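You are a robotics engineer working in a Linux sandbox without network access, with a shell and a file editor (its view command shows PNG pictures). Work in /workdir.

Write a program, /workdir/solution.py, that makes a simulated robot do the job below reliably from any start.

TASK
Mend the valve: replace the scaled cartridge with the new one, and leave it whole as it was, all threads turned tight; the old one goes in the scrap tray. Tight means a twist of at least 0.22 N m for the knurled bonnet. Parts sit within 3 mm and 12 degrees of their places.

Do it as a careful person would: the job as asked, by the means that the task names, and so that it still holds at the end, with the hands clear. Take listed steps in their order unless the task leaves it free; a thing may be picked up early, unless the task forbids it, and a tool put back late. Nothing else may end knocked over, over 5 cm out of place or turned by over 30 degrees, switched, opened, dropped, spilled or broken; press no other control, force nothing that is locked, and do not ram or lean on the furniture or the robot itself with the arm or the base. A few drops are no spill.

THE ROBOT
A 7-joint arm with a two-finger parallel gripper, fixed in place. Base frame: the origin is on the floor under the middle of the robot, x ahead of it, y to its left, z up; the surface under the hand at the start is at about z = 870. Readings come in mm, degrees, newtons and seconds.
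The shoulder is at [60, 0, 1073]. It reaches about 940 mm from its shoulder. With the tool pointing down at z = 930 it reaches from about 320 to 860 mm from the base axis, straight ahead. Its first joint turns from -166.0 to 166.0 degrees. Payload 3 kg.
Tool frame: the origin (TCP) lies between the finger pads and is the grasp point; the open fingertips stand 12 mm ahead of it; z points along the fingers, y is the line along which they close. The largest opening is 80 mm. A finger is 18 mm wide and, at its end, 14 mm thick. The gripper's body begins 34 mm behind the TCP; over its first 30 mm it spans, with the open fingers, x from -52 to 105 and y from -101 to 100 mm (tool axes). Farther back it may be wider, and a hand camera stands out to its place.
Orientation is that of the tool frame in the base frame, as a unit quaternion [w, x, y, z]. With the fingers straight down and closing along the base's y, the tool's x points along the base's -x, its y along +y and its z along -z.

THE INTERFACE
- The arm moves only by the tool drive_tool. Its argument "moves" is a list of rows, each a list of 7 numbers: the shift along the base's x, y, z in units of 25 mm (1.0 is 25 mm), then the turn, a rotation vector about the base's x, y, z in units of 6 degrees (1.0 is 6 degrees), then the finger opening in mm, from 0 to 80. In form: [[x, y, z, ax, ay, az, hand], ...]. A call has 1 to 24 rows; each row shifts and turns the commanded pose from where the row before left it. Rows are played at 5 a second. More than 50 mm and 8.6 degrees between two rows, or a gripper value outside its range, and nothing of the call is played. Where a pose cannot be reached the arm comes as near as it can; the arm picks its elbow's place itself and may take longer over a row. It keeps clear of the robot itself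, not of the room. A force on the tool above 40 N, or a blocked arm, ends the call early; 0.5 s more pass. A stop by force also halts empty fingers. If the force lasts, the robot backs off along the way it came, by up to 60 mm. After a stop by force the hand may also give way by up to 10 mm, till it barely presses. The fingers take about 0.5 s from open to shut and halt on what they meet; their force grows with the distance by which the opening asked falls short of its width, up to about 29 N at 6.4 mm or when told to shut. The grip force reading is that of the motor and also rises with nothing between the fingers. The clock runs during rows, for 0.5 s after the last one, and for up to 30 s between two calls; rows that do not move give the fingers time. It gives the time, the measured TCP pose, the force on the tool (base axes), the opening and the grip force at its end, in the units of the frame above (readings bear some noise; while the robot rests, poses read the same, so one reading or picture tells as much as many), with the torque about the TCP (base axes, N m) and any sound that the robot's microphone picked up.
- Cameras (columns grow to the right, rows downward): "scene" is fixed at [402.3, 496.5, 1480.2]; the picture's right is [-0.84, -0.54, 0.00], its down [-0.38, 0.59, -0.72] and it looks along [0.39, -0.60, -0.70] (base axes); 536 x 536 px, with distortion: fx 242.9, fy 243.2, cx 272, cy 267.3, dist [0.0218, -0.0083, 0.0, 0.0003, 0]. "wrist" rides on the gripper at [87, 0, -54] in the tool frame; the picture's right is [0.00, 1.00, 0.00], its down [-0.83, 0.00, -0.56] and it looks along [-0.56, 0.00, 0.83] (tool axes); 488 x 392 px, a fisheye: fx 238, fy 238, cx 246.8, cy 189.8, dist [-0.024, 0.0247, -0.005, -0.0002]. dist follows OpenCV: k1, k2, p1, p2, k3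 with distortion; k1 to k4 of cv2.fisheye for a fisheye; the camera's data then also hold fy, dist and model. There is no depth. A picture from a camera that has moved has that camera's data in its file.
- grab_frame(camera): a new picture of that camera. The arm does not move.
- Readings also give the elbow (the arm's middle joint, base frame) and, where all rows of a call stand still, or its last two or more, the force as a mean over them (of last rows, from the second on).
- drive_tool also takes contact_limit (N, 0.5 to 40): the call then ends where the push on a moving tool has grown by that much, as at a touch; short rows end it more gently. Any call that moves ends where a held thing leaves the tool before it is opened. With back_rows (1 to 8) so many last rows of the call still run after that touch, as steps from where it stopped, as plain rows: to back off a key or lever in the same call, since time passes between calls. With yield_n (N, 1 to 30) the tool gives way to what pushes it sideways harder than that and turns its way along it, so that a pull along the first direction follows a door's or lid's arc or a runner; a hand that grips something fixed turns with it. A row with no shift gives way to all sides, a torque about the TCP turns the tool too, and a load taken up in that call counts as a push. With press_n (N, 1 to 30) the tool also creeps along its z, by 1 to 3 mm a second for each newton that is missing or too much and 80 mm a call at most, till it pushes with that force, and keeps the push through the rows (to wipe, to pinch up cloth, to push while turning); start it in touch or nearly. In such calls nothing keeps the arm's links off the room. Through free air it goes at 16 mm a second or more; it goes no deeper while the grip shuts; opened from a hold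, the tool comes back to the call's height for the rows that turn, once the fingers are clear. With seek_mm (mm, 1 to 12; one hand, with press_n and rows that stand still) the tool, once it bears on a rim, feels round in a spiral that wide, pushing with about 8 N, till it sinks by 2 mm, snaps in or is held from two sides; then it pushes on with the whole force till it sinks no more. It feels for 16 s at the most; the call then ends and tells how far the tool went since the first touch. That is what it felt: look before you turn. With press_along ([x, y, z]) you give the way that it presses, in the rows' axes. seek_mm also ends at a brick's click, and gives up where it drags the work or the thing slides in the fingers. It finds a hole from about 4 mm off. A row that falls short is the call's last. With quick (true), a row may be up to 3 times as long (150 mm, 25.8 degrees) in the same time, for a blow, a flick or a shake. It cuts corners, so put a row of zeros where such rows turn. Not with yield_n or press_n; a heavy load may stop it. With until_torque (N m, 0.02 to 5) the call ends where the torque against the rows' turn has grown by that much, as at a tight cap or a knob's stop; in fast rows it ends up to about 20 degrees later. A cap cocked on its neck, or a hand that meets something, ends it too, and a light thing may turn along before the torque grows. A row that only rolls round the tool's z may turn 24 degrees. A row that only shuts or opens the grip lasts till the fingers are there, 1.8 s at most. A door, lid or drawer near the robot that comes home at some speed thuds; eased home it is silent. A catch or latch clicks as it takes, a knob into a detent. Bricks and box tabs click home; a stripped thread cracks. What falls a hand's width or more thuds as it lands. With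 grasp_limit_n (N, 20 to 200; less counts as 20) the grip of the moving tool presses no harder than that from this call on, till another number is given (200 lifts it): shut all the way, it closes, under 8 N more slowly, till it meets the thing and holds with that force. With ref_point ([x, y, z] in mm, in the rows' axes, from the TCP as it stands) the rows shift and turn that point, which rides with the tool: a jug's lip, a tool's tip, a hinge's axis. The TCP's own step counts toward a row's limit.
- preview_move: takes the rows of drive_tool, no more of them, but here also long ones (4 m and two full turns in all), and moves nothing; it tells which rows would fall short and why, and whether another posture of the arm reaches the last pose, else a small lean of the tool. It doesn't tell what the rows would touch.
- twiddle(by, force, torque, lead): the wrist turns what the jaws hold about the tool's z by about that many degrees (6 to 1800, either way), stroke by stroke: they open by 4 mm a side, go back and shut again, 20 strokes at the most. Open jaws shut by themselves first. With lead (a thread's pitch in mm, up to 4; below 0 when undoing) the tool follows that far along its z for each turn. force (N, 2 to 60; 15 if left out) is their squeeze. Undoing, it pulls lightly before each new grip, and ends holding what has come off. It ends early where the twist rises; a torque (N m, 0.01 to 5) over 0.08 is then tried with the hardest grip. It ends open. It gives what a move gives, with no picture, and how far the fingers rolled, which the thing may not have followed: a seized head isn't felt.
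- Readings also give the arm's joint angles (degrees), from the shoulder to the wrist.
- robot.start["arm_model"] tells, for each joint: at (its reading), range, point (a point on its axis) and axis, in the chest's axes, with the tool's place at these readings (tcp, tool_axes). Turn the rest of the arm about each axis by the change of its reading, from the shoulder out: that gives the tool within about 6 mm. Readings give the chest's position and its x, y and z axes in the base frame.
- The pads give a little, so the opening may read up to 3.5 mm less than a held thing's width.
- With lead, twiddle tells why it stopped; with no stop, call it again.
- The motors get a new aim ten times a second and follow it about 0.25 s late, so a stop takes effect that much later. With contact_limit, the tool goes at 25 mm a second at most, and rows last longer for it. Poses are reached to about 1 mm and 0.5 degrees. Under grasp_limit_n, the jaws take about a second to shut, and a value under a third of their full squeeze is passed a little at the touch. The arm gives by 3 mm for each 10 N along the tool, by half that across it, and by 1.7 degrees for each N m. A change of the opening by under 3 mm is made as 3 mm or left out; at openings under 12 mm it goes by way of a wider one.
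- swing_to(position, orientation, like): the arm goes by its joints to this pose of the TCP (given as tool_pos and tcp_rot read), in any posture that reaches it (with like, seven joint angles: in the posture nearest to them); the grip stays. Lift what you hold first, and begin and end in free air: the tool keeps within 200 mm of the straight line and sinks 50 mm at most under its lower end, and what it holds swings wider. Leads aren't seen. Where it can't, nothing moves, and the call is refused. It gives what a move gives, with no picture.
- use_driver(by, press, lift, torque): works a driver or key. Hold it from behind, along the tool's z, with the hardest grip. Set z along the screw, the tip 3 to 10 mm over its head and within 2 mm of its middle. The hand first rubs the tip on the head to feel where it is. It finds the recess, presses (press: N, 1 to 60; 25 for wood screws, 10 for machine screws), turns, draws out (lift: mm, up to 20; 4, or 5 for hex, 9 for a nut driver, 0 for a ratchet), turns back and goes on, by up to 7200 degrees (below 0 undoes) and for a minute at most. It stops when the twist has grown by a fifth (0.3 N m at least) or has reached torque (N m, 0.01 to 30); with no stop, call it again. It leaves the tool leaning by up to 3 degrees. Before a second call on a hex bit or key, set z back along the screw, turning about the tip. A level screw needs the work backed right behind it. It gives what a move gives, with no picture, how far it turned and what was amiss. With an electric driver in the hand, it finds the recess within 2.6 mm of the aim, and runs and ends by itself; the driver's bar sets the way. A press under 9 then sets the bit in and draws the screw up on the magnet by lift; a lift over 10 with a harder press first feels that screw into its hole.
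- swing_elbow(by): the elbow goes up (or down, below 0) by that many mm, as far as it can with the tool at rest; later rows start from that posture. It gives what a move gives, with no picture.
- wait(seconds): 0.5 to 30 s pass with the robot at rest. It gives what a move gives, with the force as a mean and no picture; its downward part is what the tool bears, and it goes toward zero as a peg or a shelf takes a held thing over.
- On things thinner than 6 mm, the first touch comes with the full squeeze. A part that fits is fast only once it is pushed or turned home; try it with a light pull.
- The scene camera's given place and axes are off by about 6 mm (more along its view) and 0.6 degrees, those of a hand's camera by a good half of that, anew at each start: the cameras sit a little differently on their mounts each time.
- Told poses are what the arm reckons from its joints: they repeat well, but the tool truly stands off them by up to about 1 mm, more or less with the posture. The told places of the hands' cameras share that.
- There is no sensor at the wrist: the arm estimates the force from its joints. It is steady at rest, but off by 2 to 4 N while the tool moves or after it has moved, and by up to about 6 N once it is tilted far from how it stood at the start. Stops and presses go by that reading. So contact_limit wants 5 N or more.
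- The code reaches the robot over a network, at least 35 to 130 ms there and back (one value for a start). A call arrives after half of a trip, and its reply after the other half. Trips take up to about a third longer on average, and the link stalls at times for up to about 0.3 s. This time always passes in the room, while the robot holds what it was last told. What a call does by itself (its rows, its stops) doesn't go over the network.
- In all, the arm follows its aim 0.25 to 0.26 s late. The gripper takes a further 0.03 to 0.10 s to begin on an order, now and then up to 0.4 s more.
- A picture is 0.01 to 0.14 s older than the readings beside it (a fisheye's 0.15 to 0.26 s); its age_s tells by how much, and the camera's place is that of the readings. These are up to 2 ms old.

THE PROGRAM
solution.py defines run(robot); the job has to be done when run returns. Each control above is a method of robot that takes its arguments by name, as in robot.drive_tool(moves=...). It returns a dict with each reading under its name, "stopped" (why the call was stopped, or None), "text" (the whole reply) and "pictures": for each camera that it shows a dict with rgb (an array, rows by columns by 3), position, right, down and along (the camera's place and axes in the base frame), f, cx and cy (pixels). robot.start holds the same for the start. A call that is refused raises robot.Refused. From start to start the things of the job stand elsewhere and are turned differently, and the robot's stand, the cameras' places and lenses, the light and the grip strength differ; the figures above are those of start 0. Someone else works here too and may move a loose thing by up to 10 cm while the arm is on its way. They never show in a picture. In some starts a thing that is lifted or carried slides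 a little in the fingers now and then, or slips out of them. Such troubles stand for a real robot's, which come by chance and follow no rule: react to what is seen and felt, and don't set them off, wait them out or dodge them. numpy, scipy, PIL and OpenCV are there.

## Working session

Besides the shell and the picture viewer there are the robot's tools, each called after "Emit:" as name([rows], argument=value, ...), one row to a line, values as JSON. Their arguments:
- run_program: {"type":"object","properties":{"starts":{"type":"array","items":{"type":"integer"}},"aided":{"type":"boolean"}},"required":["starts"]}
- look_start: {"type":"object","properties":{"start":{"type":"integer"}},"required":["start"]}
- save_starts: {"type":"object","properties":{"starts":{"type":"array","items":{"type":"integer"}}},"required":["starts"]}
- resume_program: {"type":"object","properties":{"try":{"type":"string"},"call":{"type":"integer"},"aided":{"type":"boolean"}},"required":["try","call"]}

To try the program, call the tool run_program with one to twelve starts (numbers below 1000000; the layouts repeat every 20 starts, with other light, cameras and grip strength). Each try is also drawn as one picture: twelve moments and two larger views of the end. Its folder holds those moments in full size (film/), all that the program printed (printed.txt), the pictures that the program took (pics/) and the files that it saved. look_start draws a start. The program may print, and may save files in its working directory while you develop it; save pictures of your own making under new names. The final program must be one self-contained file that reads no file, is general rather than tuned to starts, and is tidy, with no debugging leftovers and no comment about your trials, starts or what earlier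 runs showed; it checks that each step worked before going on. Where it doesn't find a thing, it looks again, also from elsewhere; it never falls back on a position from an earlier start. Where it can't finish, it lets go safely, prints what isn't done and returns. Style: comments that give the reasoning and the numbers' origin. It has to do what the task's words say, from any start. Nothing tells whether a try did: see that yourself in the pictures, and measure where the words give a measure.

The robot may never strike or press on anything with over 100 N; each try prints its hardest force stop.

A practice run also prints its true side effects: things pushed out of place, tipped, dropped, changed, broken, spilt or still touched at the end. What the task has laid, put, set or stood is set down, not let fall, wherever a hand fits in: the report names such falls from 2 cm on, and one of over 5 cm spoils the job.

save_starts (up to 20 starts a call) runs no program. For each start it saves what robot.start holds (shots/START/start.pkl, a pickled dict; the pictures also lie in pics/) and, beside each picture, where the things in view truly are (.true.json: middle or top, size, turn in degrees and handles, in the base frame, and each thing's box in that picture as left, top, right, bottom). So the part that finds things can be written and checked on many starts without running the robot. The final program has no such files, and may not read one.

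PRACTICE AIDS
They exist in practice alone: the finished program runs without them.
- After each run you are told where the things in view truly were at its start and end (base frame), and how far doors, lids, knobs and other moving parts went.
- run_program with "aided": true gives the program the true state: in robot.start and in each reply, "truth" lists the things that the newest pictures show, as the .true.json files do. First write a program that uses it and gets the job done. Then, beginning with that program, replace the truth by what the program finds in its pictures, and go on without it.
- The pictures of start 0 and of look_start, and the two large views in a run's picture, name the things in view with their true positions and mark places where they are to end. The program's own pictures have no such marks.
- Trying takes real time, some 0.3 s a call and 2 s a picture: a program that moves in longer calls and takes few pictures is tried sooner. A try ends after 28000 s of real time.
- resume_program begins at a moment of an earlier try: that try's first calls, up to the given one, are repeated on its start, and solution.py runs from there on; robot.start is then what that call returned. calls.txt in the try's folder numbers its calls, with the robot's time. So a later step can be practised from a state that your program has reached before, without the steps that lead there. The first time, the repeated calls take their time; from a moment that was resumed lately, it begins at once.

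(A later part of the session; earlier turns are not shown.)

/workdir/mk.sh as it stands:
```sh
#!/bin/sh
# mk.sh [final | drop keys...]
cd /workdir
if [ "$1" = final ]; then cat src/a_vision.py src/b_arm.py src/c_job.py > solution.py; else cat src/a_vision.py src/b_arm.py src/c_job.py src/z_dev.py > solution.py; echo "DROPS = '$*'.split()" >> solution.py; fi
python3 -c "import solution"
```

```bash
cd /workdir && cat /tmp/sheet.py | head -30; python3 /tmp/sheet.py 054; ls runs/054_start281/pics | grep png | wc -l; ls runs/054_start282/pics | grep png | wc -l; awk '{print $1,$2,$4}' runs/054_start281/calls.txt | grep grab | tr '\n' ';'; echo; awk '{print $1,$2,$4}' runs/054_start282/calls.txt | grep grab | tr '\n' ';'
```

```text
import sys, glob, cv2, numpy as np, os
s = sys.argv[1]
fs = sorted(f for f in glob.glob(f'runs/{s}/pics/*wrist*.png'))
print(s, len(fs))
ims = []
for f in fs[7:]:
    im = cv2.resize(cv2.imread(f), (183, 147), interpolation=cv2.INTER_AREA)
    cv2.putText(im, os.path.basename(f)[:3], (2, 12), 0, 0.45, (0, 255, 255), 1)
    ims.append(im)
while len(ims) % 8: ims.append(np.zeros_like(ims[0]))
cv2.imwrite(f'/tmp/sheet_{s}.png', np.vstack([np.hstack(ims[i:i+8]) for i in range(0, len(ims), 8)]))
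054 0
38
31
3 3.7 grab_frame;5 5.2 grab_frame;7 7.7 grab_frame;9 9.6 grab_frame;11 11.8 grab_frame;13 14.8 grab_frame;15 18.0 grab_frame;17 22.9 grab_frame;28 37.4 grab_frame;87 127.6 grab_frame;89 129.7 grab_frame;91 132.8 grab_frame;93 135.8 grab_frame;104 149.2 grab_frame;113 162.8 grab_frame;115 164.0 grab_frame;117 166.9 grab_frame;119 169.0 grab_frame;122 173.6 grab_frame;124 176.2 grab_frame;126 178.0 grab_frame;129 181.4 grab_frame;131 184.6 grab_frame;133 187.8 grab_frame;135 191.1 grab_frame;138 200.5 grab_frame;143 208.2 grab_frame;149 214.1 grab_frame;152 219.2 grab_frame;162 236.2 grab_frame;164 237.3 grab_frame;166 239.2 grab_frame;171 244.1 grab_frame;177 250.2 grab_frame;180 255.4 grab_frame;283 378.5 grab_frame;
3 2.2 grab_frame;5 3.5 grab_frame;7 6.0 grab_frame;9 7.8 grab_frame;11 10.0 grab_frame;13 13.3 grab_frame;15 16.3 grab_frame;17 21.6 grab_frame;28 36.3 grab_frame;83 118.3 grab_frame;85 120.0 grab_frame;87 123.3 grab_frame;89 126.5 grab_frame;100 140.0 grab_frame;109 153.8 grab_frame;111 156.3 grab_frame;113 158.6 grab_frame;115 160.3 grab_frame;117 161.4 grab_frame;122 165.1 grab_frame;128 171.2 grab_frame;131 176.3 grab_frame;141 193.2 grab_frame;143 194.4 grab_frame;145 196.2 grab_frame;150 201.1 grab_frame;156 207.0 grab_frame;159 212.0 grab_frame;260 333.5 grab_frame;Traceback (most recent call last):
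  File "/tmp/sheet.py", line 11, in <module>
    cv2.imwrite(f'/tmp/sheet_{s}.png', np.vstack([np.hstack(ims[i:i+8]) for i in range(0, len(ims), 8)]))
                                       ~~~~~~~~~^^^^^^^^^^^^^^^^^^^^^^^^^^^^^^^^^^^^^^^^^^^^^^^^^^^^^^^^
    return _nx.concatenate(arrs, 0, dtype=dtype, casting=casting)
           ~~~~~~~~~~~~~~~^^^^^^^^^^^^^^^^^^^^^^^^^^^^^^^^^^^^^^^
ValueError: need at least one array to concatenate
```

View /workdir/runs/054_start281/film.png

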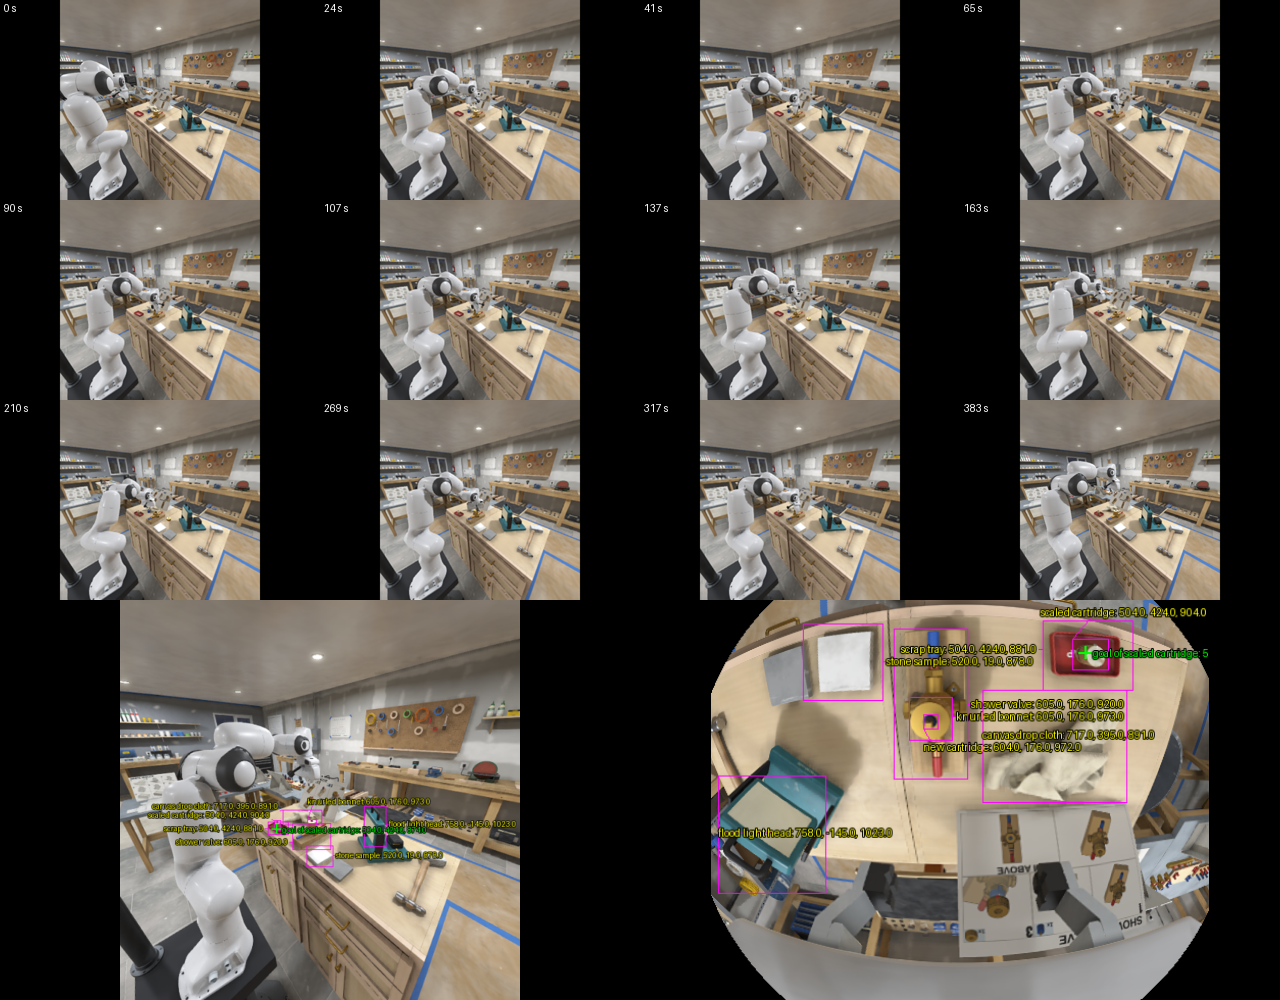

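```bash
cd /workdir && ./mk.sh
```

```text
(no output)
```

Emit:
run_program(starts=[281], aided=true)

```text
start 281: the program ran to its end; ended at 376 s after 284 calls; force stops 0; side effects: none; picture: runs/055_start281/film.png
truly, at the start (base frame, mm): new cartridge middle [628.0, 366.0, 900.0], turned -61.0 degrees; knurled bonnet middle [605.0, 175.0, 973.0], turned -90.0 degrees; tray top [504.0, 424.0, 874.0], turned -82.0 degrees; scrap tray middle [504.0, 424.0, 881.0], turned -82.0 degrees; shower valve middle [605.0, 175.0, 920.0], turned -90.0 degrees
truly, at the end (base frame, mm): new cartridge middle [604.0, 175.0, 972.0], turned -91.0 degrees; knurled bonnet middle [605.0, 175.0, 973.0], turned -90.0 degrees; scaled cartridge middle [503.0, 425.0, 904.0], turned -90.0 degrees; tray top [504.0, 424.0, 874.0], turned -82.0 degrees; shower valve middle [605.0, 175.0, 920.0], turned -90.0 degrees; canvas drop cloth middle [717.0, 395.0, 891.0], its own corners [[695.0, 403.0, 872.0], [773.0, 271.0, 871.0], [713.0, 347.0, 930.0], [612.0, 531.0, 872.0]], 17% lying open; stone sample middle [520.0, 19.0, 878.0], turned -96.0 degrees; scrap tray middle [504.0, 424.0, 881.0], turned -82.0 degrees; flood light head middle [758.0, -145.0, 1023.0], turned to 0.0 degrees (shut 0.0, open 60.0)
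truly, parts that move: flood light head turns from 0 (shut) to 60 (open) degrees: 0 at the start, 0 to 0 on the way, 0 at the end; island cabinet drawer slides from 0 (shut) to 400 (open) mm: 0 at the start, 0 to 0 on the way, 0 at the end; drawer cabinet drawer slides from 0 (shut) to 400 (open) mm: 0 at the start, 0 to 0 on the way, 0 at the end; flood light switch turns from 0 (shut) to 50 (open) degrees: -0 at the start, -0 to -0 on the way, -0 at the end
The bonnet is tight, at 0.35 N m.
The valve is mended.
```

```bash
cd /workdir && grep -v "fit " runs/055_start281/log.txt | sed 's/, /,/g; s/ S\[[^ ]* N\[[^ ]*//' | cut -c1-160 | sed -n '/>> unscrew/,/>> scrap_old/p' | head -100; echo; sed -n 60,88p runs/054_start281/calls.txt | awk '{printf "%s %s %s; ", $1,$2,$4}'; echo; sed -n 60,84p runs/054_start282/calls.txt | awk '{printf "%s %s %s; ", $1,$2,$4}'
```

```text
>> unscrew
#18 t24.0 2r  [604.9,214.4,1059.9] h89.8 l0.2 F [-1.2,1.3,1.7] Mz 0.0 w 66.1 K[605,175,973]-90/0 V[605,175,920]-90 
#19 t25.7 6r  [605.5,175.3,1060.2] h53.9 l0.3 F [0.8,1.4,1.7] Mz 0.0 w 66.1 K[605,175,973]-90/0 V[605,175,920]-90 
>> close_on bonnet <[605.2,174.9,959.0] yaw 179.7 lean 0.0> Grasp<[605.2,174.9,978.0] yaw -126.1 lean 180.0> h 54
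#20 t27.1 4r  [605.6,174.9,1005.0] h54.0 l0.3 F [-0.9,1.4,1.1] Mz 0.33 w 66.1 K[605,175,973]-90/0 V[605,175,920]-90 
#21 t27.9 1r  [605.7,174.9,1005.2] h54.0 l0.3 F [-0.8,1.5,1.2] Mz 0.33 w 66.1 K[605,175,973]-90/0 V[605,175,920]-90 
#22 t29.8 7r conta [604.9,175.1,977.1] h54.0 l0.3 F [0.5,-0.2,1.5] Mz 0.35 w 66.1 K[605,175,973]-90/0 V[605,175,920]-90 
#23 t31.5 2r  [605.5,175.3,978.7] h53.7 l0.1 F [1.8,3.3,2.7] Mz 0.14 w 49.8 K[605,175,973]-90/0 V[605,175,920]-90 
<< close_on None grip <[0.4,-0.0,19.7] yaw 54.0 lean 179.9>[ 0.002  0.    -1.   ] part <[605.2,174.9,959.0] yaw 179.7 lean 0.1>
>> loosen
#24 t32.2 1r  [605.5,175.3,978.7] h53.9 l0.1 F [-0.5,2.3,10.5] Mz 0.15 w 49.8 K[605,175,973]-90/0 V[605,175,920]-90 
#25 t35.2 12r  [605.3,175.4,978.8] h77.7 l0.1 F [-0.7,2.2,11.6] Mz 0.1 w 49.8 K[605,175,973]-67/0 V[605,175,920]-90 
#26 t36.0 1r  [605.2,175.4,978.8] h77.7 l0.2 F [2.4,3.3,3.0] Mz 0.11 w 49.8 K[605,175,973]-67/0 V[605,175,920]-90 
#27 t37.3 4r  [605.1,175.4,978.9] h89.8 l0.2 F [0.8,-0.6,4.3] Mz 0.18 w 49.8 K[605,175,973]-55/0 V[605,175,920]-90 
#28 PIC 9 K[605,175,973]-55/0 V[605,175,920]-90
<< loosen None 
#29 t38.6 2r  [605.1,175.4,977.6] h89.8 l0.2 F [0.3,0.3,1.0] Mz 0.22 w 65.7 K[605,175,973]-55/0 V[605,175,920]-90 
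#30 t40.3 6r  [604.9,174.9,977.4] h-46.9 l0.1 F [-0.3,0.9,0.1] Mz 0.19 w 65.7 K[605,175,973]-55/0 V[605,175,920]-90 
#31 t41.1 1r  [605.0,174.9,978.6] h-46.4 l0.1 F [0.3,0.4,0.3] Mz 0.11 w 65.7 K[605,175,973]-55/0 V[605,175,920]-90 
#32 t42.3 2r  [604.9,174.8,978.8] h-46.4 l0.0 F [-0.1,-0.3,0.6] Mz 0.17 w 49.8 K[605,175,973]-55/0 V[605,175,920]-90 
#33 t45.2 8r until [605.3,174.6,979.9] h142.2 l0.0 F [-0.1,0.7,1.5] Mz 0.07 w 49.8 K[605,175,974]133/0 V[605,175,920]-90 
#34 t46.4 2r  [605.0,174.4,979.0] h142.2 l0.0 F [-0.2,0.8,-0.6] Mz 0.0 w 65.7 K[605,175,974]133/0 V[605,175,920]-90 
#35 t48.5 8r  [605.0,174.4,978.7] h-46.6 l0.3 F [-0.5,0.4,3.2] Mz 0.12 w 65.7 K[605,175,974]133/0 V[605,175,920]-90 
#36 t49.3 1r  [605.0,174.4,978.7] h-46.2 l0.2 F [-0.7,1.2,2.3] Mz 0.17 w 65.7 K[605,175,974]133/0 V[605,175,920]-90 
#37 t50.5 2r  [605.0,174.4,978.7] h-46.2 l0.2 F [1.3,1.9,2.2] Mz 0.2 w 50.5 K[605,175,974]133/0 V[605,175,920]-90 
#38 t52.6 8r until [604.8,174.8,979.8] h142.3 l0.3 F [-0.9,0.8,2.7] Mz 0.1 w 50.5 K[605,175,975]-38/0 V[605,175,920]-90 
#39 t53.8 2r  [604.7,174.7,978.4] h142.3 l0.3 F [-0.5,1.8,0.6] Mz 0.16 w 65.7 K[605,175,975]-38/0 V[605,175,920]-90 
#40 t55.9 8r  [605.2,174.5,978.7] h-47.0 l0.4 F [0.9,-0.4,1.1] Mz 0.11 w 65.7 K[605,175,975]-38/0 V[605,175,920]-90 
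#41 t56.7 1r  [605.2,174.5,980.3] h-46.5 l0.3 F [2.0,-0.3,-0.5] Mz -0.06 w 65.7 K[605,175,975]-38/0 V[605,175,920]-90 
#42 t57.8 2r  [605.1,174.4,980.4] h-46.5 l0.3 F [1.9,-0.1,-0.6] Mz -0.06 w 50.2 K[605,175,975]-38/0 V[605,175,920]-90 
#43 t60.0 8r until [604.8,174.9,981.3] h142.1 l0.4 F [-0.1,-0.1,2.7] Mz -0.05 w 50.2 K[605,175,976]151/0 V[605,175,920]-90 
#44 t61.2 2r  [604.7,174.8,980.3] h142.1 l0.4 F [1.1,1.5,1.4] Mz 0.13 w 66.1 K[605,175,976]151/0 V[605,175,920]-90 
#45 t63.3 8r  [605.3,174.4,980.3] h-46.7 l0.1 F [-0.1,1.6,-0.4] Mz 0.18 w 66.1 K[605,175,976]151/0 V[605,175,920]-90 
#46 t64.1 1r  [605.4,174.4,981.6] h-46.2 l0.2 F [-0.8,1.6,0.3] Mz 0.11 w 66.1 K[605,175,976]151/0 V[605,175,920]-90 
#47 t65.2 2r  [605.4,174.3,981.6] h-46.2 l0.2 F [-0.5,1.6,0.3] Mz 0.1 w 50.5 K[605,175,976]151/0 V[605,175,920]-90 
#48 t67.4 8r until [604.9,175.1,982.6] h142.4 l0.3 F [0.3,0.2,1.8] Mz 0.15 w 50.5 K[605,175,977]-21/0 V[605,175,920]-90 
#49 t68.7 2r  [604.9,175.0,981.5] h142.4 l0.3 F [0.0,0.4,-0.5] Mz 0.26 w 66.5 K[605,175,977]-21/0 V[605,175,920]-90 
#50 t70.9 8r  [604.9,175.1,981.4] h-47.1 l0.1 F [0.4,1.5,1.4] Mz 0.2 w 66.5 K[605,175,977]-21/0 V[605,175,920]-90 
#51 t71.6 1r  [605.1,174.5,982.5] h-46.7 l0.1 F [-0.3,1.3,0.9] Mz 0.19 w 66.5 K[605,175,977]-21/0 V[605,175,920]-90 
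#52 t72.8 2r  [605.1,174.6,982.5] h-46.5 l0.1 F [-0.2,1.2,0.8] Mz 0.18 w 50.5 K[605,175,977]-21/0 V[605,175,920]-90 
#53 t76.0 8r until [605.1,174.7,983.6] h142.4 l0.1 F [0.9,1.1,2.9] Mz 0.12 w 50.5 K[605,175,979]168/0 V[605,175,920]-90 
#54 t76.9 2r  [604.9,174.7,982.4] h142.4 l0.1 F [1.0,0.4,0.8] Mz 0.12 w 65.7 K[605,175,979]168/0 V[605,175,920]-90 
#55 t79.1 8r  [605.4,175.1,982.5] h-46.9 l0.1 F [0.5,1.6,0.3] Mz -0.01 w 65.7 K[605,175,979]168/0 V[605,175,920]-90 
#56 t79.8 1r  [605.2,175.0,983.5] h-46.4 l0.1 F [0.9,1.9,-0.2] Mz 0.05 w 65.7 K[605,175,979]168/0 V[605,175,920]-90 
#57 t81.0 2r  [605.1,175.0,983.4] h-46.4 l0.1 F [0.7,2.0,-0.1] Mz 0.11 w 49.8 K[605,175,979]168/0 V[605,175,920]-90 
#58 t83.1 8r until [605.2,175.0,984.4] h142.1 l0.1 F [1.2,1.4,4.0] Mz 0.15 w 49.8 K[605,175,980]-3/0 V[605,175,920]-90 
#59 t84.3 2r  [605.3,174.9,983.6] h142.1 l0.1 F [0.3,0.1,0.5] Mz 0.22 w 65.7 K[605,175,980]-3/0 V[605,175,920]-90 
#60 t86.5 8r  [605.3,174.6,983.5] h-46.8 l0.2 F [-0.3,0.2,1.4] Mz 0.06 w 65.7 K[605,175,980]-3/0 V[605,175,920]-90 
#61 t87.2 1r  [605.2,174.7,984.5] h-46.3 l0.1 F [0.0,-0.1,1.6] Mz 0.07 w 65.7 K[605,175,980]-3/0 V[605,175,920]-90 
#62 t88.4 2r  [605.3,174.8,984.4] h-46.3 l0.1 F [-0.2,-0.1,1.5] Mz 0.06 w 50.5 K[605,175,980]-3/0 V[605,175,920]-90 
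#63 t90.5 8r until [605.0,175.1,985.6] h142.3 l0.2 F [-1.7,1.2,2.7] Mz 0.03 w 50.5 K[605,175,981]-175/0 V[605,175,920]-90 
#64 t91.5 2r  [605.0,175.0,984.6] h142.3 l0.2 F [-0.7,1.6,1.0] Mz 0.19 w 65.7 K[605,175,981]-175/0 V[605,175,920]-90 
#65 t93.8 8r  [604.7,174.6,984.8] h-46.8 l0.2 F [-1.3,3.1,0.9] Mz 0.15 w 65.7 K[605,175,981]-175/0 V[605,175,920]-90 
#66 t94.5 1r  [605.2,174.8,984.8] h-46.7 l0.1 F [-0.8,2.1,0.1] Mz 0.11 w 65.7 K[605,175,981]-175/0 V[605,175,920]-90 
#67 t95.7 2r  [605.2,174.8,984.9] h-46.7 l0.1 F [-1.1,1.9,0.1] Mz 0.12 w 50.2 K[605,175,981]-175/0 V[605,175,920]-90 
#68 t96.4 1r  [605.2,174.8,984.9] h-46.7 l0.1 F [-0.4,2.2,-4.7] Mz 0.12 w 50.2 K[605,175,981]-175/0 V[605,175,920]-90 
#69 t98.6 8r until [605.3,175.0,986.4] h142.1 l0.2 F [-0.5,1.9,0.1] Mz 0.23 w 50.5 K[605,175,982]14/0 V[605,175,920]-90 
>> pull_off
#70 t99.7 3r  [605.2,175.2,986.4] h141.9 l0.2 F [-0.4,1.8,0.1] Mz 0.24 w 50.5 K[605,175,982]14/0 V[605,175,920]-90 
#71 t100.9 3r  [605.5,175.3,991.4] h141.9 l0.2 F [-0.7,0.3,-0.6] Mz -0.09 w 50.5 K[605,175,987]14/0 V[605,175,920]-90 
#72 t102.0 3r  [605.5,175.3,991.4] h141.9 l0.2 F [-0.7,0.3,-0.6] Mz -0.09 w 50.5 K[605,175,987]14/0 V[605,175,920]-90 
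<< pull_off True 
<< unscrew None 
>> park
>> set_down <[697.2,46.9,889.0] yaw -90.0 lean 180.0>
#74 t105.2 3r  [605.1,175.0,1036.6] h141.9 l0.2 F [0.3,-0.1,-1.6] Mz 0.13 w 50.5 K[605,175,1032]14/0 V[605,175,920]-90 
#75 t108.3 13r  [697.2,46.5,924.6] h90.3 l0.4 F [-0.3,1.9,0.3] Mz 0.2 w 50.5 K[697,47,920]-38/0 V[605,175,920]-90 
#76 t109.3 2r  [697.2,46.7,907.2] h89.8 l0.4 F [-0.3,0.0,-0.7] Mz 0.22 w 50.5 K[697,47,903]-38/1 V[605,175,920]-90 
#77 t112.4 15r conta [697.6,46.9,888.2] h89.9 l0.4 F [-0.2,1.8,2.1] Mz 0.3 w 50.5 K[698,47,884]-38/0 V[605,175,920]-90 stopped in row 13: the force on the tool 
#78 t113.7 5r conta [697.5,46.9,888.2] h89.8 l0.4 F [-0.5,2.0,1.6] Mz 0.3 w 50.5 K[698,47,884]-38/0 V[605,175,920]-90 stopped in row 3: the force on the tool ch
#79 t114.8 2r  [697.5,46.9,888.2] h89.8 l0.4 F [0.0,1.7,0.8] Mz 0.31 w 62.7 K[698,47,884]-38/0 V[605,175,920]-90 
#80 t117.0 8r  [696.9,46.5,1060.1] h89.8 l0.4 F [-0.4,2.5,0.9] Mz 0.05 w 62.7 K[698,47,884]-38/0 V[605,175,920]-90 
#81 t118.2 3r  [697.1,46.8,1059.1] h89.8 l0.3 F [-1.5,4.1,1.1] Mz 0.13 w 62.7 K[698,47,884]-38/0 V[605,175,920]-90 
<< set_down None 
<< park None 
>> look_at_valve
#82 t120.1 7r  [605.2,215.9,1059.8] h89.8 l0.1 F [1.2,1.8,0.1] Mz 0.09 w 62.7 K[698,47,884]-38/0 V[605,175,920]-90 
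#83 PIC 10 K[698,47,884]-38/0 V[605,175,920]-90
<< look_at_valve . valve <[605.2,175.5,870.0] yaw 179.9 lean 0.0>
<< take_off_bonnet None 
>> scrap_old_cartridge

60 86.1 drive_tool; 61 87.3 drive_tool; 62 89.6 drive_tool; 63 90.8 drive_tool; 64 93.2 drive_tool; 65 93.9 drive_tool; 66 95.1 drive_tool; 67 97.4 drive_tool; 68 98.6 drive_tool; 69 101.0 drive_tool; 70 101.7 drive_tool; 71 102.9 drive_tool; 72 103.6 drive_tool; 73 106.1 drive_tool; 74 107.2 drive_tool; 75 108.4 drive_tool; 76 109.6 drive_tool; 77 111.6 preview_move; 78 112.8 drive_tool; 79 116.0 drive_tool; 80 116.9 drive_tool; 81 119.9 drive_tool; 82 121.1 drive_tool; 83 122.3 drive_tool; 84 124.4 drive_tool; 85 125.6 drive_tool; 86 127.5 drive_tool; 87 127.6 grab_frame; 88 129.7 drive_tool; 
60 83.8 drive_tool; 61 84.6 drive_tool; 62 85.7 drive_tool; 63 88.7 drive_tool; 64 89.9 drive_tool; 65 92.0 drive_tool; 66 92.8 drive_tool; 67 94.0 drive_tool; 68 94.7 drive_tool; 69 96.9 drive_tool; 70 98.0 drive_tool; 71 99.2 drive_tool; 72 100.4 drive_tool; 73 102.5 preview_move; 74 103.7 drive_tool; 75 106.9 drive_tool; 76 107.8 drive_tool; 77 110.7 drive_tool; 78 112.0 drive_tool; 79 113.1 drive_tool; 80 115.3 drive_tool; 81 116.4 drive_tool; 82 118.2 drive_tool; 83 118.3 grab_frame; 84 120.0 drive_tool; 
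```

```bash
cd /workdir && sed -n 28,77p runs/054_start281/calls.txt | awk '{printf "%s:%.1f ", $1,$2-p; p=$2}'; echo; echo;  sed -n 28,77p runs/055_start281/calls.txt | awk '{printf "%s:%.1f ", $1,$2-p; p=$2}'; echo; echo; sed -n 180,285p runs/054_start281/calls.txt | awk '{printf "%s:%.1f ", $1,$2-p; p=$2}'; echo; echo; sed -n 176,285p runs/055_start281/calls.txt | awk '{printf "%s:%.1f ", $1,$2-p; p=$2}'; echo; cat src/b_arm.py | sed -n 60,175p
```

```text
28:37.4 29:1.2 30:1.8 31:0.7 32:1.2 33:2.3 34:1.1 35:1.2 36:1.1 37:1.2 38:1.1 39:1.4 40:0.8 41:1.1 42:2.8 43:2.0 44:2.5 45:0.7 46:1.2 47:2.4 48:1.1 49:2.5 50:0.7 51:1.2 52:3.5 53:1.2 54:2.4 55:0.7 56:1.2 57:2.3 58:1.0 59:2.4 60:0.7 61:1.2 62:2.3 63:1.2 64:2.4 65:0.7 66:1.2 67:2.3 68:1.2 69:2.4 70:0.7 71:1.2 72:0.7 73:2.5 74:1.1 75:1.2 76:1.2 77:2.0 

28:37.4 29:1.2 30:1.7 31:0.8 32:1.2 33:2.9 34:1.2 35:2.1 36:0.8 37:1.2 38:2.1 39:1.2 40:2.1 41:0.8 42:1.1 43:2.2 44:1.2 45:2.1 46:0.8 47:1.1 48:2.2 49:1.3 50:2.2 51:0.7 52:1.2 53:3.2 54:0.9 55:2.2 56:0.7 57:1.2 58:2.1 59:1.2 60:2.2 61:0.7 62:1.2 63:2.1 64:1.0 65:2.3 66:0.7 67:1.2 68:0.7 69:2.2 70:1.1 71:1.2 72:1.1 73:2.0 74:1.2 75:3.1 76:1.0 77:3.1 

180:255.4 181:1.8 182:0.7 183:5.4 184:1.4 185:1.3 186:1.1 187:1.0 188:0.7 189:1.0 190:1.6 191:0.7 192:1.2 193:0.7 194:3.2 195:1.2 196:2.3 197:0.8 198:1.1 199:0.8 200:2.3 201:1.6 202:2.4 203:0.7 204:1.2 205:0.8 206:3.9 207:1.4 208:2.4 209:0.7 210:1.2 211:0.7 212:3.6 213:1.6 214:2.3 215:0.8 216:1.6 217:0.8 218:2.4 219:1.1 220:2.5 221:0.7 222:1.2 223:0.8 224:2.3 225:1.6 226:2.4 227:0.7 228:1.2 229:0.7 230:2.4 231:1.6 232:2.3 233:0.8 234:1.1 235:0.8 236:0.8 237:0.7 238:0.8 239:0.7 240:0.8 241:0.8 242:0.7 243:0.8 244:0.7 245:0.8 246:0.8 247:0.7 248:0.8 249:0.7 250:0.8 251:0.7 252:0.8 253:0.7 254:1.0 255:0.8 256:0.7 257:0.8 258:0.7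 259:0.8 260:0.7 261:0.8 262:0.8 263:0.7 264:0.8 265:0.7 266:0.8 267:0.7 268:0.8 269:0.8 270:0.7 271:0.8 272:0.7 273:0.8 274:0.8 275:0.7 276:0.8 277:0.7 278:0.8 279:1.8 280:1.5 281:1.2 282:1.2 283:0.0 284:1.5 285:3.1 

176:244.2 177:2.2 178:0.8 179:5.3 180:1.4 181:1.4 182:1.1 183:1.0 184:0.7 185:1.0 186:1.9 187:0.8 188:1.6 189:0.8 190:3.2 191:1.5 192:2.4 193:0.7 194:1.7 195:0.8 196:2.3 197:1.2 198:2.4 199:0.8 200:1.7 201:0.7 202:2.5 203:1.1 204:2.4 205:0.8 206:1.6 207:0.8 208:3.1 209:1.6 210:2.4 211:0.7 212:1.2 213:0.8 214:2.7 215:1.0 216:1.5 217:0.8 218:1.2 219:0.7 220:2.5 221:1.1 222:2.0 223:0.7 224:1.7 225:0.8 226:1.9 227:1.2 228:2.0 229:0.7 230:1.2 231:0.7 232:2.8 233:1.1 234:2.0 235:0.8 236:1.6 237:0.8 238:0.7 239:0.8 240:0.8 241:0.7 242:0.8 243:0.7 244:0.8 245:0.7 246:0.8 247:0.8 248:0.7 249:0.8 250:0.8 251:0.7 252:0.8 253:0.7 254:0.8 255:0.8 256:0.8 257:0.8 258:0.7 259:0.8 260:0.7 261:0.8 262:0.8 263:0.7 264:0.8 265:0.7 266:0.8 267:0.8 268:0.7 269:0.8 270:0.7 271:0.8 272:0.8 273:0.7 274:0.8 275:0.7 276:0.8 277:0.7 278:1.0 279:1.6 280:1.1 281:1.2 282:0.0 283:1.5 284:3.2 

def hand_points(opening):
    """Points on the hand and the wrist in the tool frame. Along the edges that
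    may come lowest they lie so close that the tray's rim cannot pass between."""
    body = grid(np.linspace(-52, 52, 7), np.linspace(-101, 101, 21), [-34])
    back = grid([-52, 0, 52], np.linspace(-101, 101, 9), [-64, -94])
    camera = grid(np.linspace(60, 105, 6), np.linspace(-25, 25, 6), [-54, -85])
    wrist = [(55 * np.cos(turn), 55 * np.sin(turn), z) for turn in np.arange(0, 6.2, 0.52) for z in (-130, -170, -210)]
    # Nothing else may come between the jaws, or it would be pinched too.
    jaws = grid([0], np.linspace(-1, 1, 15) * (opening / 2 + 14), [12])
    return np.vstack([body, back, camera, wrist, jaws, *finger_points(opening)])


class Arm:
    """Turns poses into rows for drive_tool, and watches the grip."""

    def __init__(self, robot):
        self.robot = robot
        self.reading = robot.start
        self.opening = 80.0
        self.gripped = None     # width of what the jaws hold

    @property
    def pose(self):
        w, x, y, z = self.reading["tcp_rot"]
        return Pose(self.reading["tool_pos"], Rotation.from_quat([x, y, z, w]).as_matrix())

    def rows(self, steps):
        """Steps (shift, rotation vector) in the units of drive_tool."""
        return [[float(v) for v in (*np.divide(step[:3], 25), *np.divide(step[3:], 6), self.opening)]
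                for step in steps]

    def play(self, steps, **stops):
        """Play steps. False if one of `stops` ended them."""
        for first in range(0, len(steps), 24):
            self.reading = self.robot.drive_tool(moves=self.rows(steps[first:first + 24]), **stops)
            if self.gripped and self.reading["grip_width"] < self.gripped - 5:
                self.gripped = None
                raise Mishap("the part slipped out of the fingers")
            if self.reading["stopped"]:
                if not stops:
                    raise Mishap(self.reading["stopped"])
                return False
        return True

    def way(self, targets, step, turn):
        """Steps through some tool poses, of at most `step` mm and `turn` degrees."""
        poses = [self.pose]
        for target in targets:
            poses += between(poses[-1], target, step, turn)[1:]
        return [(*b.at - a.at, *rotation_vector(b.axes @ a.axes.T)) for a, b in zip(poses, poses[1:])]

    def reaches(self, *targets):
        return "would fall short" not in self.robot.preview_move(moves=self.rows(self.way(targets, 150, 20)))

    def goto(self, *targets, step=45.0):
        # The arm lags its aim, and the pictures lag the arm: end on a still row.
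        self.play(self.way(targets, step, 8) + [np.zeros(6)])
        miss = targets[-1].inverse() @ self.pose
        if np.linalg.norm(miss.at) > 8 or np.linalg.norm(rotation_vector(miss.axes)) > 5:
            raise Mishap("the arm fell short of its aim")

    def settle(self, target, point=(0, 0, 0)):
        """Go to a pose, and correct it for a point of the tool. About half of
        the error is play in the joints, which changes with the next move."""
        self.goto(target, step=20)
        self.play([(*(target @ point - self.pose @ point) / 2, 0, 0, 0)])

    def feel_down(self, height, step=1.5):
        """Sink to a height of the TCP, or until something bears the tool.

        The force reading is noisy, so a touch counts only if a second push
        gains no ground.
        """
        for _ in range(6):
            before = self.pose.at[2]
            count = int(abs(before - height) / step) + 1
            if self.play([(0, 0, (height - before) / count, 0, 0, 0)] * count, contact_limit=6):
                break
            if before - self.pose.at[2] < 0.7:
                break

    def rise(self, by, step=10.0, rest=0):
        """Shift the aim up (or down). Against something fixed, that is a push."""
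        count = int(abs(by) / step) + 1
        self.play([(0, 0, by / count, 0, 0, 0)] * count + [np.zeros(6)] * rest)

    def roll(self, by, step=23.9, rest=0, **stops):
        """Turn about the vertical through the TCP; returns how far it went."""
        before = heading_of(self.pose)
        count = int(abs(by) / step - 1e-6) + 1
        self.play([(0, 0, 0, 0, 0, by / count)] * count + [np.zeros(6)] * rest, **stops)
        return heading_of(self.pose) - before

    def open(self, opening):
        self.gripped = None
        self.opening = opening
        self.play([np.zeros(6)] * 2)

    def grip(self, width):
        """Shut the jaws on something of a known width."""
        self.opening = 0.0
        self.play([np.zeros(6)] * 2)
        if abs(self.reading["grip_width"] - width) > 3.6:    # the pads give by up to 3.5 mm
            raise Mishap("the jaws did not close on the part")
        self.gripped = self.reading["grip_width"]

    def load(self):
        """The upward force on the tool, as a mean over some still rows."""
        self.play([np.zeros(6)] * 3)
        return self.reading["mean force"][2]
```

```bash
cd /workdir && cat > solution.py <<'EOF'
import numpy as np
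from scipy.spatial.transform import Rotation
def run(robot):
    r = robot.start
    w, x, y, z = r['tcp_rot']; R = Rotation.from_quat([x, y, z, w]).as_matrix()
    print(r['tool_pos'], 'heading', np.degrees(np.arctan2(-R[1,0], -R[0,0])), r['grip_width'], r['moment'], r.get('stopped'))
    r = robot.grab_frame(camera='wrist')
    print([(t['name'], t['centre'], t['yaw']) for t in r.get('truth', []) if 'bonnet' in t['name'] or t['name'] == 'shower valve'])
EOF
```

```text
(no output)
```

Emit:
resume_program(try="054_start281", call=33, aided=true)

```text
start 281: the program ran to its end; ended at 45 s after 1 calls; force stops 0; side effects: wj bonnet is still touched; picture: runs/056_start281/film.png
truly, at the start (base frame, mm): new cartridge middle [628.0, 366.0, 900.0], turned -61.0 degrees; knurled bonnet middle [605.0, 175.0, 973.0], turned -90.0 degrees; tray top [504.0, 424.0, 874.0], turned -82.0 degrees; scrap tray middle [504.0, 424.0, 881.0], turned -82.0 degrees; shower valve middle [605.0, 175.0, 920.0], turned -90.0 degrees
truly, at the end (base frame, mm): new cartridge middle [628.0, 366.0, 900.0], turned -61.0 degrees; knurled bonnet middle [604.0, 175.0, 974.0], turned 34.0 degrees; scaled cartridge middle [603.0, 175.0, 972.0], turned -90.0 degrees; tray top [504.0, 424.0, 874.0], turned -82.0 degrees; shower valve middle [604.0, 175.0, 920.0], turned -90.0 degrees; stone sample middle [520.0, 19.0, 878.0], turned -96.0 degrees; canvas drop cloth middle [717.0, 395.0, 891.0], its own corners [[695.0, 403.0, 872.0], [773.0, 271.0, 871.0], [711.0, 344.0, 928.0], [612.0, 531.0, 872.0]], 17% lying open; scrap tray middle [504.0, 424.0, 881.0], turned -82.0 degrees; stone sample middle [521.0, -112.0, 878.0], turned -90.0 degrees;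 island cabinet drawer middle [631.0, 400.0, 740.0], slid to 0.0 (shut 0.0, open 400.0); flood light head middle [758.0, -145.0, 1023.0], turned to 0.0 degrees (shut 0.0, open 60.0); shower valve leaflet middle [924.0, 417.0, 1003.0], turned -88.0 degrees; flood light middle [808.0, -186.0, 955.0], turned -130.0 degrees; drawer cabinet drawer middle [631.0, -202.0, 740.0], slid to 0.0 (shut 0.0, open 400.0)
truly, parts that move: flood light head turns from 0 (shut) to 60 (open) degrees: 0 at the start, 0 to 0 on the way, 0 at the end; island cabinet drawer slides from 0 (shut) to 400 (open) mm: 0 at the start, 0 to 0 on the way, 0 at the end; drawer cabinet drawer slides from 0 (shut) to 400 (open) mm: 0 at the start, 0 to 0 on the way, 0 at the end
[604.9, 175.0, 978.0] heading 42.922166157406686 50.2 [-0.27, -0.34, 0.15] stopped in row 5: the torque grew by the amount asked; the commanded pose is now the measured one
[('knurled bonnet', [604.0, 175.0, 974.0], 34.0), ('shower valve', [604.0, 175.0, 920.0], -90.0)]
```

Emit:
resume_program(try="054_start281", call=82, aided=true)

```text
start 281: the program ran to its end; ended at 121 s after 1 calls; force stops 0; side effects: wj bonnet is still touched; picture: runs/057_start281/film.png
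truly, at the start (base frame, mm): new cartridge middle [628.0, 366.0, 900.0], turned -61.0 degrees; knurled bonnet middle [605.0, 175.0, 973.0], turned -90.0 degrees; tray top [504.0, 424.0, 874.0], turned -82.0 degrees; scrap tray middle [504.0, 424.0, 881.0], turned -82.0 degrees; shower valve middle [605.0, 175.0, 920.0], turned -90.0 degrees
truly, at the end (base frame, mm): new cartridge middle [628.0, 366.0, 900.0], turned -61.0 degrees; knurled bonnet middle [697.0, 48.0, 884.0], turned -53.0 degrees; scaled cartridge middle [603.0, 175.0, 972.0], turned -90.0 degrees; tray top [504.0, 424.0, 874.0], turned -82.0 degrees; shower valve middle [605.0, 175.0, 920.0], turned -90.0 degrees; stone sample middle [520.0, 19.0, 878.0], turned -96.0 degrees; stone sample middle [521.0, -112.0, 878.0], turned -90.0 degrees; flood light head middle [758.0, -145.0, 1023.0], turned to 0.0 degrees (shut 0.0, open 60.0); flood light middle [808.0, -186.0, 955.0], turned -130.0 degrees; drawer cabinet drawer middle [631.0, -202.0, 740.0], slid to 0.0 (shut 0.0, open 400.0); battery pack middle [857.0, -228.0, 924.0], turned -130.0 degrees; flood light switch middle [797.0, -269.0, 915.0], turned to -0.0 degrees (shut 0.0, open 50.0); canvas drop cloth middle [717.0, 395.0, 891.0], its own corners [[695.0, 403.0, 872.0], [773.0, 271.0, 871.0], [711.0, 344.0, 928.0], [612.0, 531.0, 872.0]], 17% lying open; island cabinet drawer middle [631.0, 400.0, 740.0], slid to 0.0 (shut 0.0, open 400.0); drawer cabinet drawer middle [631.0, -202.0, 580.0], slid to 0.0 (shut 0.0, open 400.0); scrap tray middle [504.0, 424.0, 881.0], turned -82.0 degrees
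truly, parts that move: island cabinet drawer slides from 0 (shut) to 400 (open) mm: 0 at the start, 0 to 0 on the way, 0 at the end; flood light head turns from 0 (shut) to 60 (open) degrees: 0 at the start, 0 to 0 on the way, 0 at the end; drawer cabinet drawer slides from 0 (shut) to 400 (open) mm: 0 at the start, 0 to 0 on the way, 0 at the end; flood light switch turns from 0 (shut) to 50 (open) degrees: -0 at the start, -0 to -0 on the way, -0 at the end
[697.3, 47.3, 888.7] heading 89.83791869503706 50.5 [-0.16, 0.02, 0.16] stopped in row 3: the force on the tool changed by as much as was asked; the commanded pose now lies on the row's line, as far along as the tool got
[('knurled bonnet', [697.0, 48.0, 884.0], -53.0), ('shower valve', [605.0, 175.0, 920.0], -90.0)]
```

Emit:
resume_program(try="054_start281", call=184, aided=true)

```text
start 281: the program ran to its end; ended at 265 s after 1 calls; force stops 0; side effects: wj bonnet is still touched; picture: runs/058_start281/film.png
truly, at the start (base frame, mm): new cartridge middle [628.0, 366.0, 900.0], turned -61.0 degrees; knurled bonnet middle [605.0, 175.0, 973.0], turned -90.0 degrees; tray top [504.0, 424.0, 874.0], turned -82.0 degrees; scrap tray middle [504.0, 424.0, 881.0], turned -82.0 degrees; shower valve middle [605.0, 175.0, 920.0], turned -90.0 degrees
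truly, at the end (base frame, mm): new cartridge middle [603.0, 176.0, 972.0], turned -91.0 degrees; knurled bonnet middle [605.0, 176.0, 984.0], turned -82.0 degrees; scaled cartridge middle [504.0, 424.0, 904.0], turned -90.0 degrees; tray top [504.0, 424.0, 874.0], turned -82.0 degrees; shower valve middle [605.0, 175.0, 920.0], turned -90.0 degrees; stone sample middle [520.0, 19.0, 878.0], turned -96.0 degrees; canvas drop cloth middle [717.0, 395.0, 891.0], its own corners [[695.0, 403.0, 872.0], [773.0, 271.0, 871.0], [711.0, 344.0, 928.0], [612.0, 531.0, 872.0]], 17% lying open; scrap tray middle [504.0, 424.0, 881.0], turned -82.0 degrees; stone sample middle [521.0, -112.0, 878.0], turned -90.0 degrees; island cabinet drawer middle [631.0, 400.0, 740.0], slid to 0.0 (shut 0.0, open 400.0); flood light head middle [758.0, -145.0, 1023.0], turned to 0.0 degrees (shut 0.0, open 60.0); shower valve leaflet middle [924.0, 417.0, 1003.0], turned -88.0 degrees; flood light middle [808.0, -186.0, 955.0], turned -130.0 degrees
truly, parts that move: flood light head turns from 0 (shut) to 60 (open) degrees: 0 at the start, 0 to 0 on the way, 0 at the end; drawer cabinet drawer slides from 0 (shut) to 400 (open) mm: 0 at the start, 0 to 0 on the way, 0 at the end; flood light switch turns from 0 (shut) to 50 (open) degrees: -0 at the start, -0 to -0 on the way, -0 at the end; island cabinet drawer slides from 0 (shut) to 400 (open) mm: 0 at the start, 0 to 0 on the way, 0 at the end
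[604.5, 175.7, 989.5] heading 61.08224712756019 50.2 [0.08, -0.03, 0.38] stopped in row 4: the force on the tool changed by as much as was asked; the commanded pose now lies on the row's line, as far along as the tool got
[('knurled bonnet', [605.0, 176.0, 984.0], -82.0), ('shower valve', [605.0, 175.0, 920.0], -90.0)]
```

Emit:
resume_program(try="054_start281", call=192, aided=true)

```text
start 281: the program ran to its end; ended at 273 s after 1 calls; force stops 0; side effects: wj bonnet is still touched; picture: runs/059_start281/film.png
truly, at the start (base frame, mm): new cartridge middle [628.0, 366.0, 900.0], turned -61.0 degrees; knurled bonnet middle [605.0, 175.0, 973.0], turned -90.0 degrees; tray top [504.0, 424.0, 874.0], turned -82.0 degrees; scrap tray middle [504.0, 424.0, 881.0], turned -82.0 degrees; shower valve middle [605.0, 175.0, 920.0], turned -90.0 degrees
truly, at the end (base frame, mm): new cartridge middle [603.0, 176.0, 972.0], turned -90.0 degrees; knurled bonnet middle [605.0, 177.0, 981.0], turned -89.0 degrees; scaled cartridge middle [504.0, 424.0, 904.0], turned -90.0 degrees; tray top [504.0, 424.0, 874.0], turned -82.0 degrees; shower valve middle [605.0, 177.0, 920.0], turned -90.0 degrees; stone sample middle [520.0, 19.0, 878.0], turned -96.0 degrees; canvas drop cloth middle [717.0, 395.0, 891.0], its own corners [[695.0, 403.0, 872.0], [773.0, 271.0, 871.0], [711.0, 344.0, 928.0], [612.0, 531.0, 872.0]], 17% lying open; scrap tray middle [504.0, 424.0, 881.0], turned -82.0 degrees; stone sample middle [521.0, -112.0, 878.0], turned -90.0 degrees; island cabinet drawer middle [631.0, 400.0, 740.0], slid to 0.0 (shut 0.0, open 400.0); flood light head middle [758.0, -145.0, 1023.0], turned to 0.0 degrees (shut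 0.0, open 60.0); shower valve leaflet middle [924.0, 417.0, 1003.0], turned -88.0 degrees; flood light middle [808.0, -186.0, 955.0], turned -130.0 degrees
truly, parts that move: island cabinet drawer slides from 0 (shut) to 400 (open) mm: 0 at the start, 0 to 0 on the way, 0 at the end; flood light head turns from 0 (shut) to 60 (open) degrees: 0 at the start, 0 to 0 on the way, 0 at the end
[605.1, 176.3, 986.6] heading 168.75005872969166 49.8 [-0.25, 0.17, 0.08] None
[('knurled bonnet', [605.0, 177.0, 981.0], -89.0), ('shower valve', [605.0, 177.0, 920.0], -90.0)]
```

Emit:
resume_program(try="054_start281", call=235, aided=true)

```text
start 281: the program ran to its end; ended at 340 s after 1 calls; force stops 0; side effects: wj bonnet is still touched; picture: runs/060_start281/film.png
truly, at the start (base frame, mm): new cartridge middle [628.0, 366.0, 900.0], turned -61.0 degrees; knurled bonnet middle [605.0, 175.0, 973.0], turned -90.0 degrees; tray top [504.0, 424.0, 874.0], turned -82.0 degrees; scrap tray middle [504.0, 424.0, 881.0], turned -82.0 degrees; shower valve middle [605.0, 175.0, 920.0], turned -90.0 degrees
truly, at the end (base frame, mm): new cartridge middle [603.0, 176.0, 972.0], turned -90.0 degrees; knurled bonnet middle [604.0, 175.0, 973.0], turned -21.0 degrees; scaled cartridge middle [504.0, 424.0, 904.0], turned -90.0 degrees; tray top [504.0, 424.0, 874.0], turned -82.0 degrees; shower valve middle [604.0, 175.0, 920.0], turned -90.0 degrees; stone sample middle [520.0, 19.0, 878.0], turned -96.0 degrees; canvas drop cloth middle [717.0, 395.0, 891.0], its own corners [[695.0, 403.0, 872.0], [773.0, 271.0, 871.0], [711.0, 344.0, 928.0], [612.0, 531.0, 872.0]], 17% lying open; scrap tray middle [504.0, 424.0, 881.0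], turned -82.0 degrees; stone sample middle [521.0, -112.0, 878.0], turned -90.0 degrees; island cabinet drawer middle [631.0, 400.0, 740.0], slid to 0.0 (shut 0.0, open 400.0); flood light head middle [758.0, -145.0, 1023.0], turned to 0.0 degrees (shut 0.0, open 60.0); shower valve leaflet middle [924.0, 417.0, 1003.0], turned -88.0 degrees; flood light middle [808.0, -186.0, 955.0], turned -130.0 degrees; drawer cabinet drawer middle [631.0, -202.0, 740.0], slid to 0.0 (shut 0.0, open 400.0)
truly, parts that move: island cabinet drawer slides from 0 (shut) to 400 (open) mm: 0 at the start, 0 to 0 on the way, 0 at the end; flood light head turns from 0 (shut) to 60 (open) degrees: 0 at the start, 0 to 0 on the way, 0 at the end; drawer cabinet drawer slides from 0 (shut) to 400 (open) mm: 0 at the start, 0 to 0 on the way, 0 at the end
[605.0, 175.1, 978.4] heading 168.74998045678203 50.2 [-0.26, 0.17, 0.29] None
[('knurled bonnet', [604.0, 175.0, 973.0], -21.0), ('shower valve', [604.0, 175.0, 920.0], -90.0)]
```

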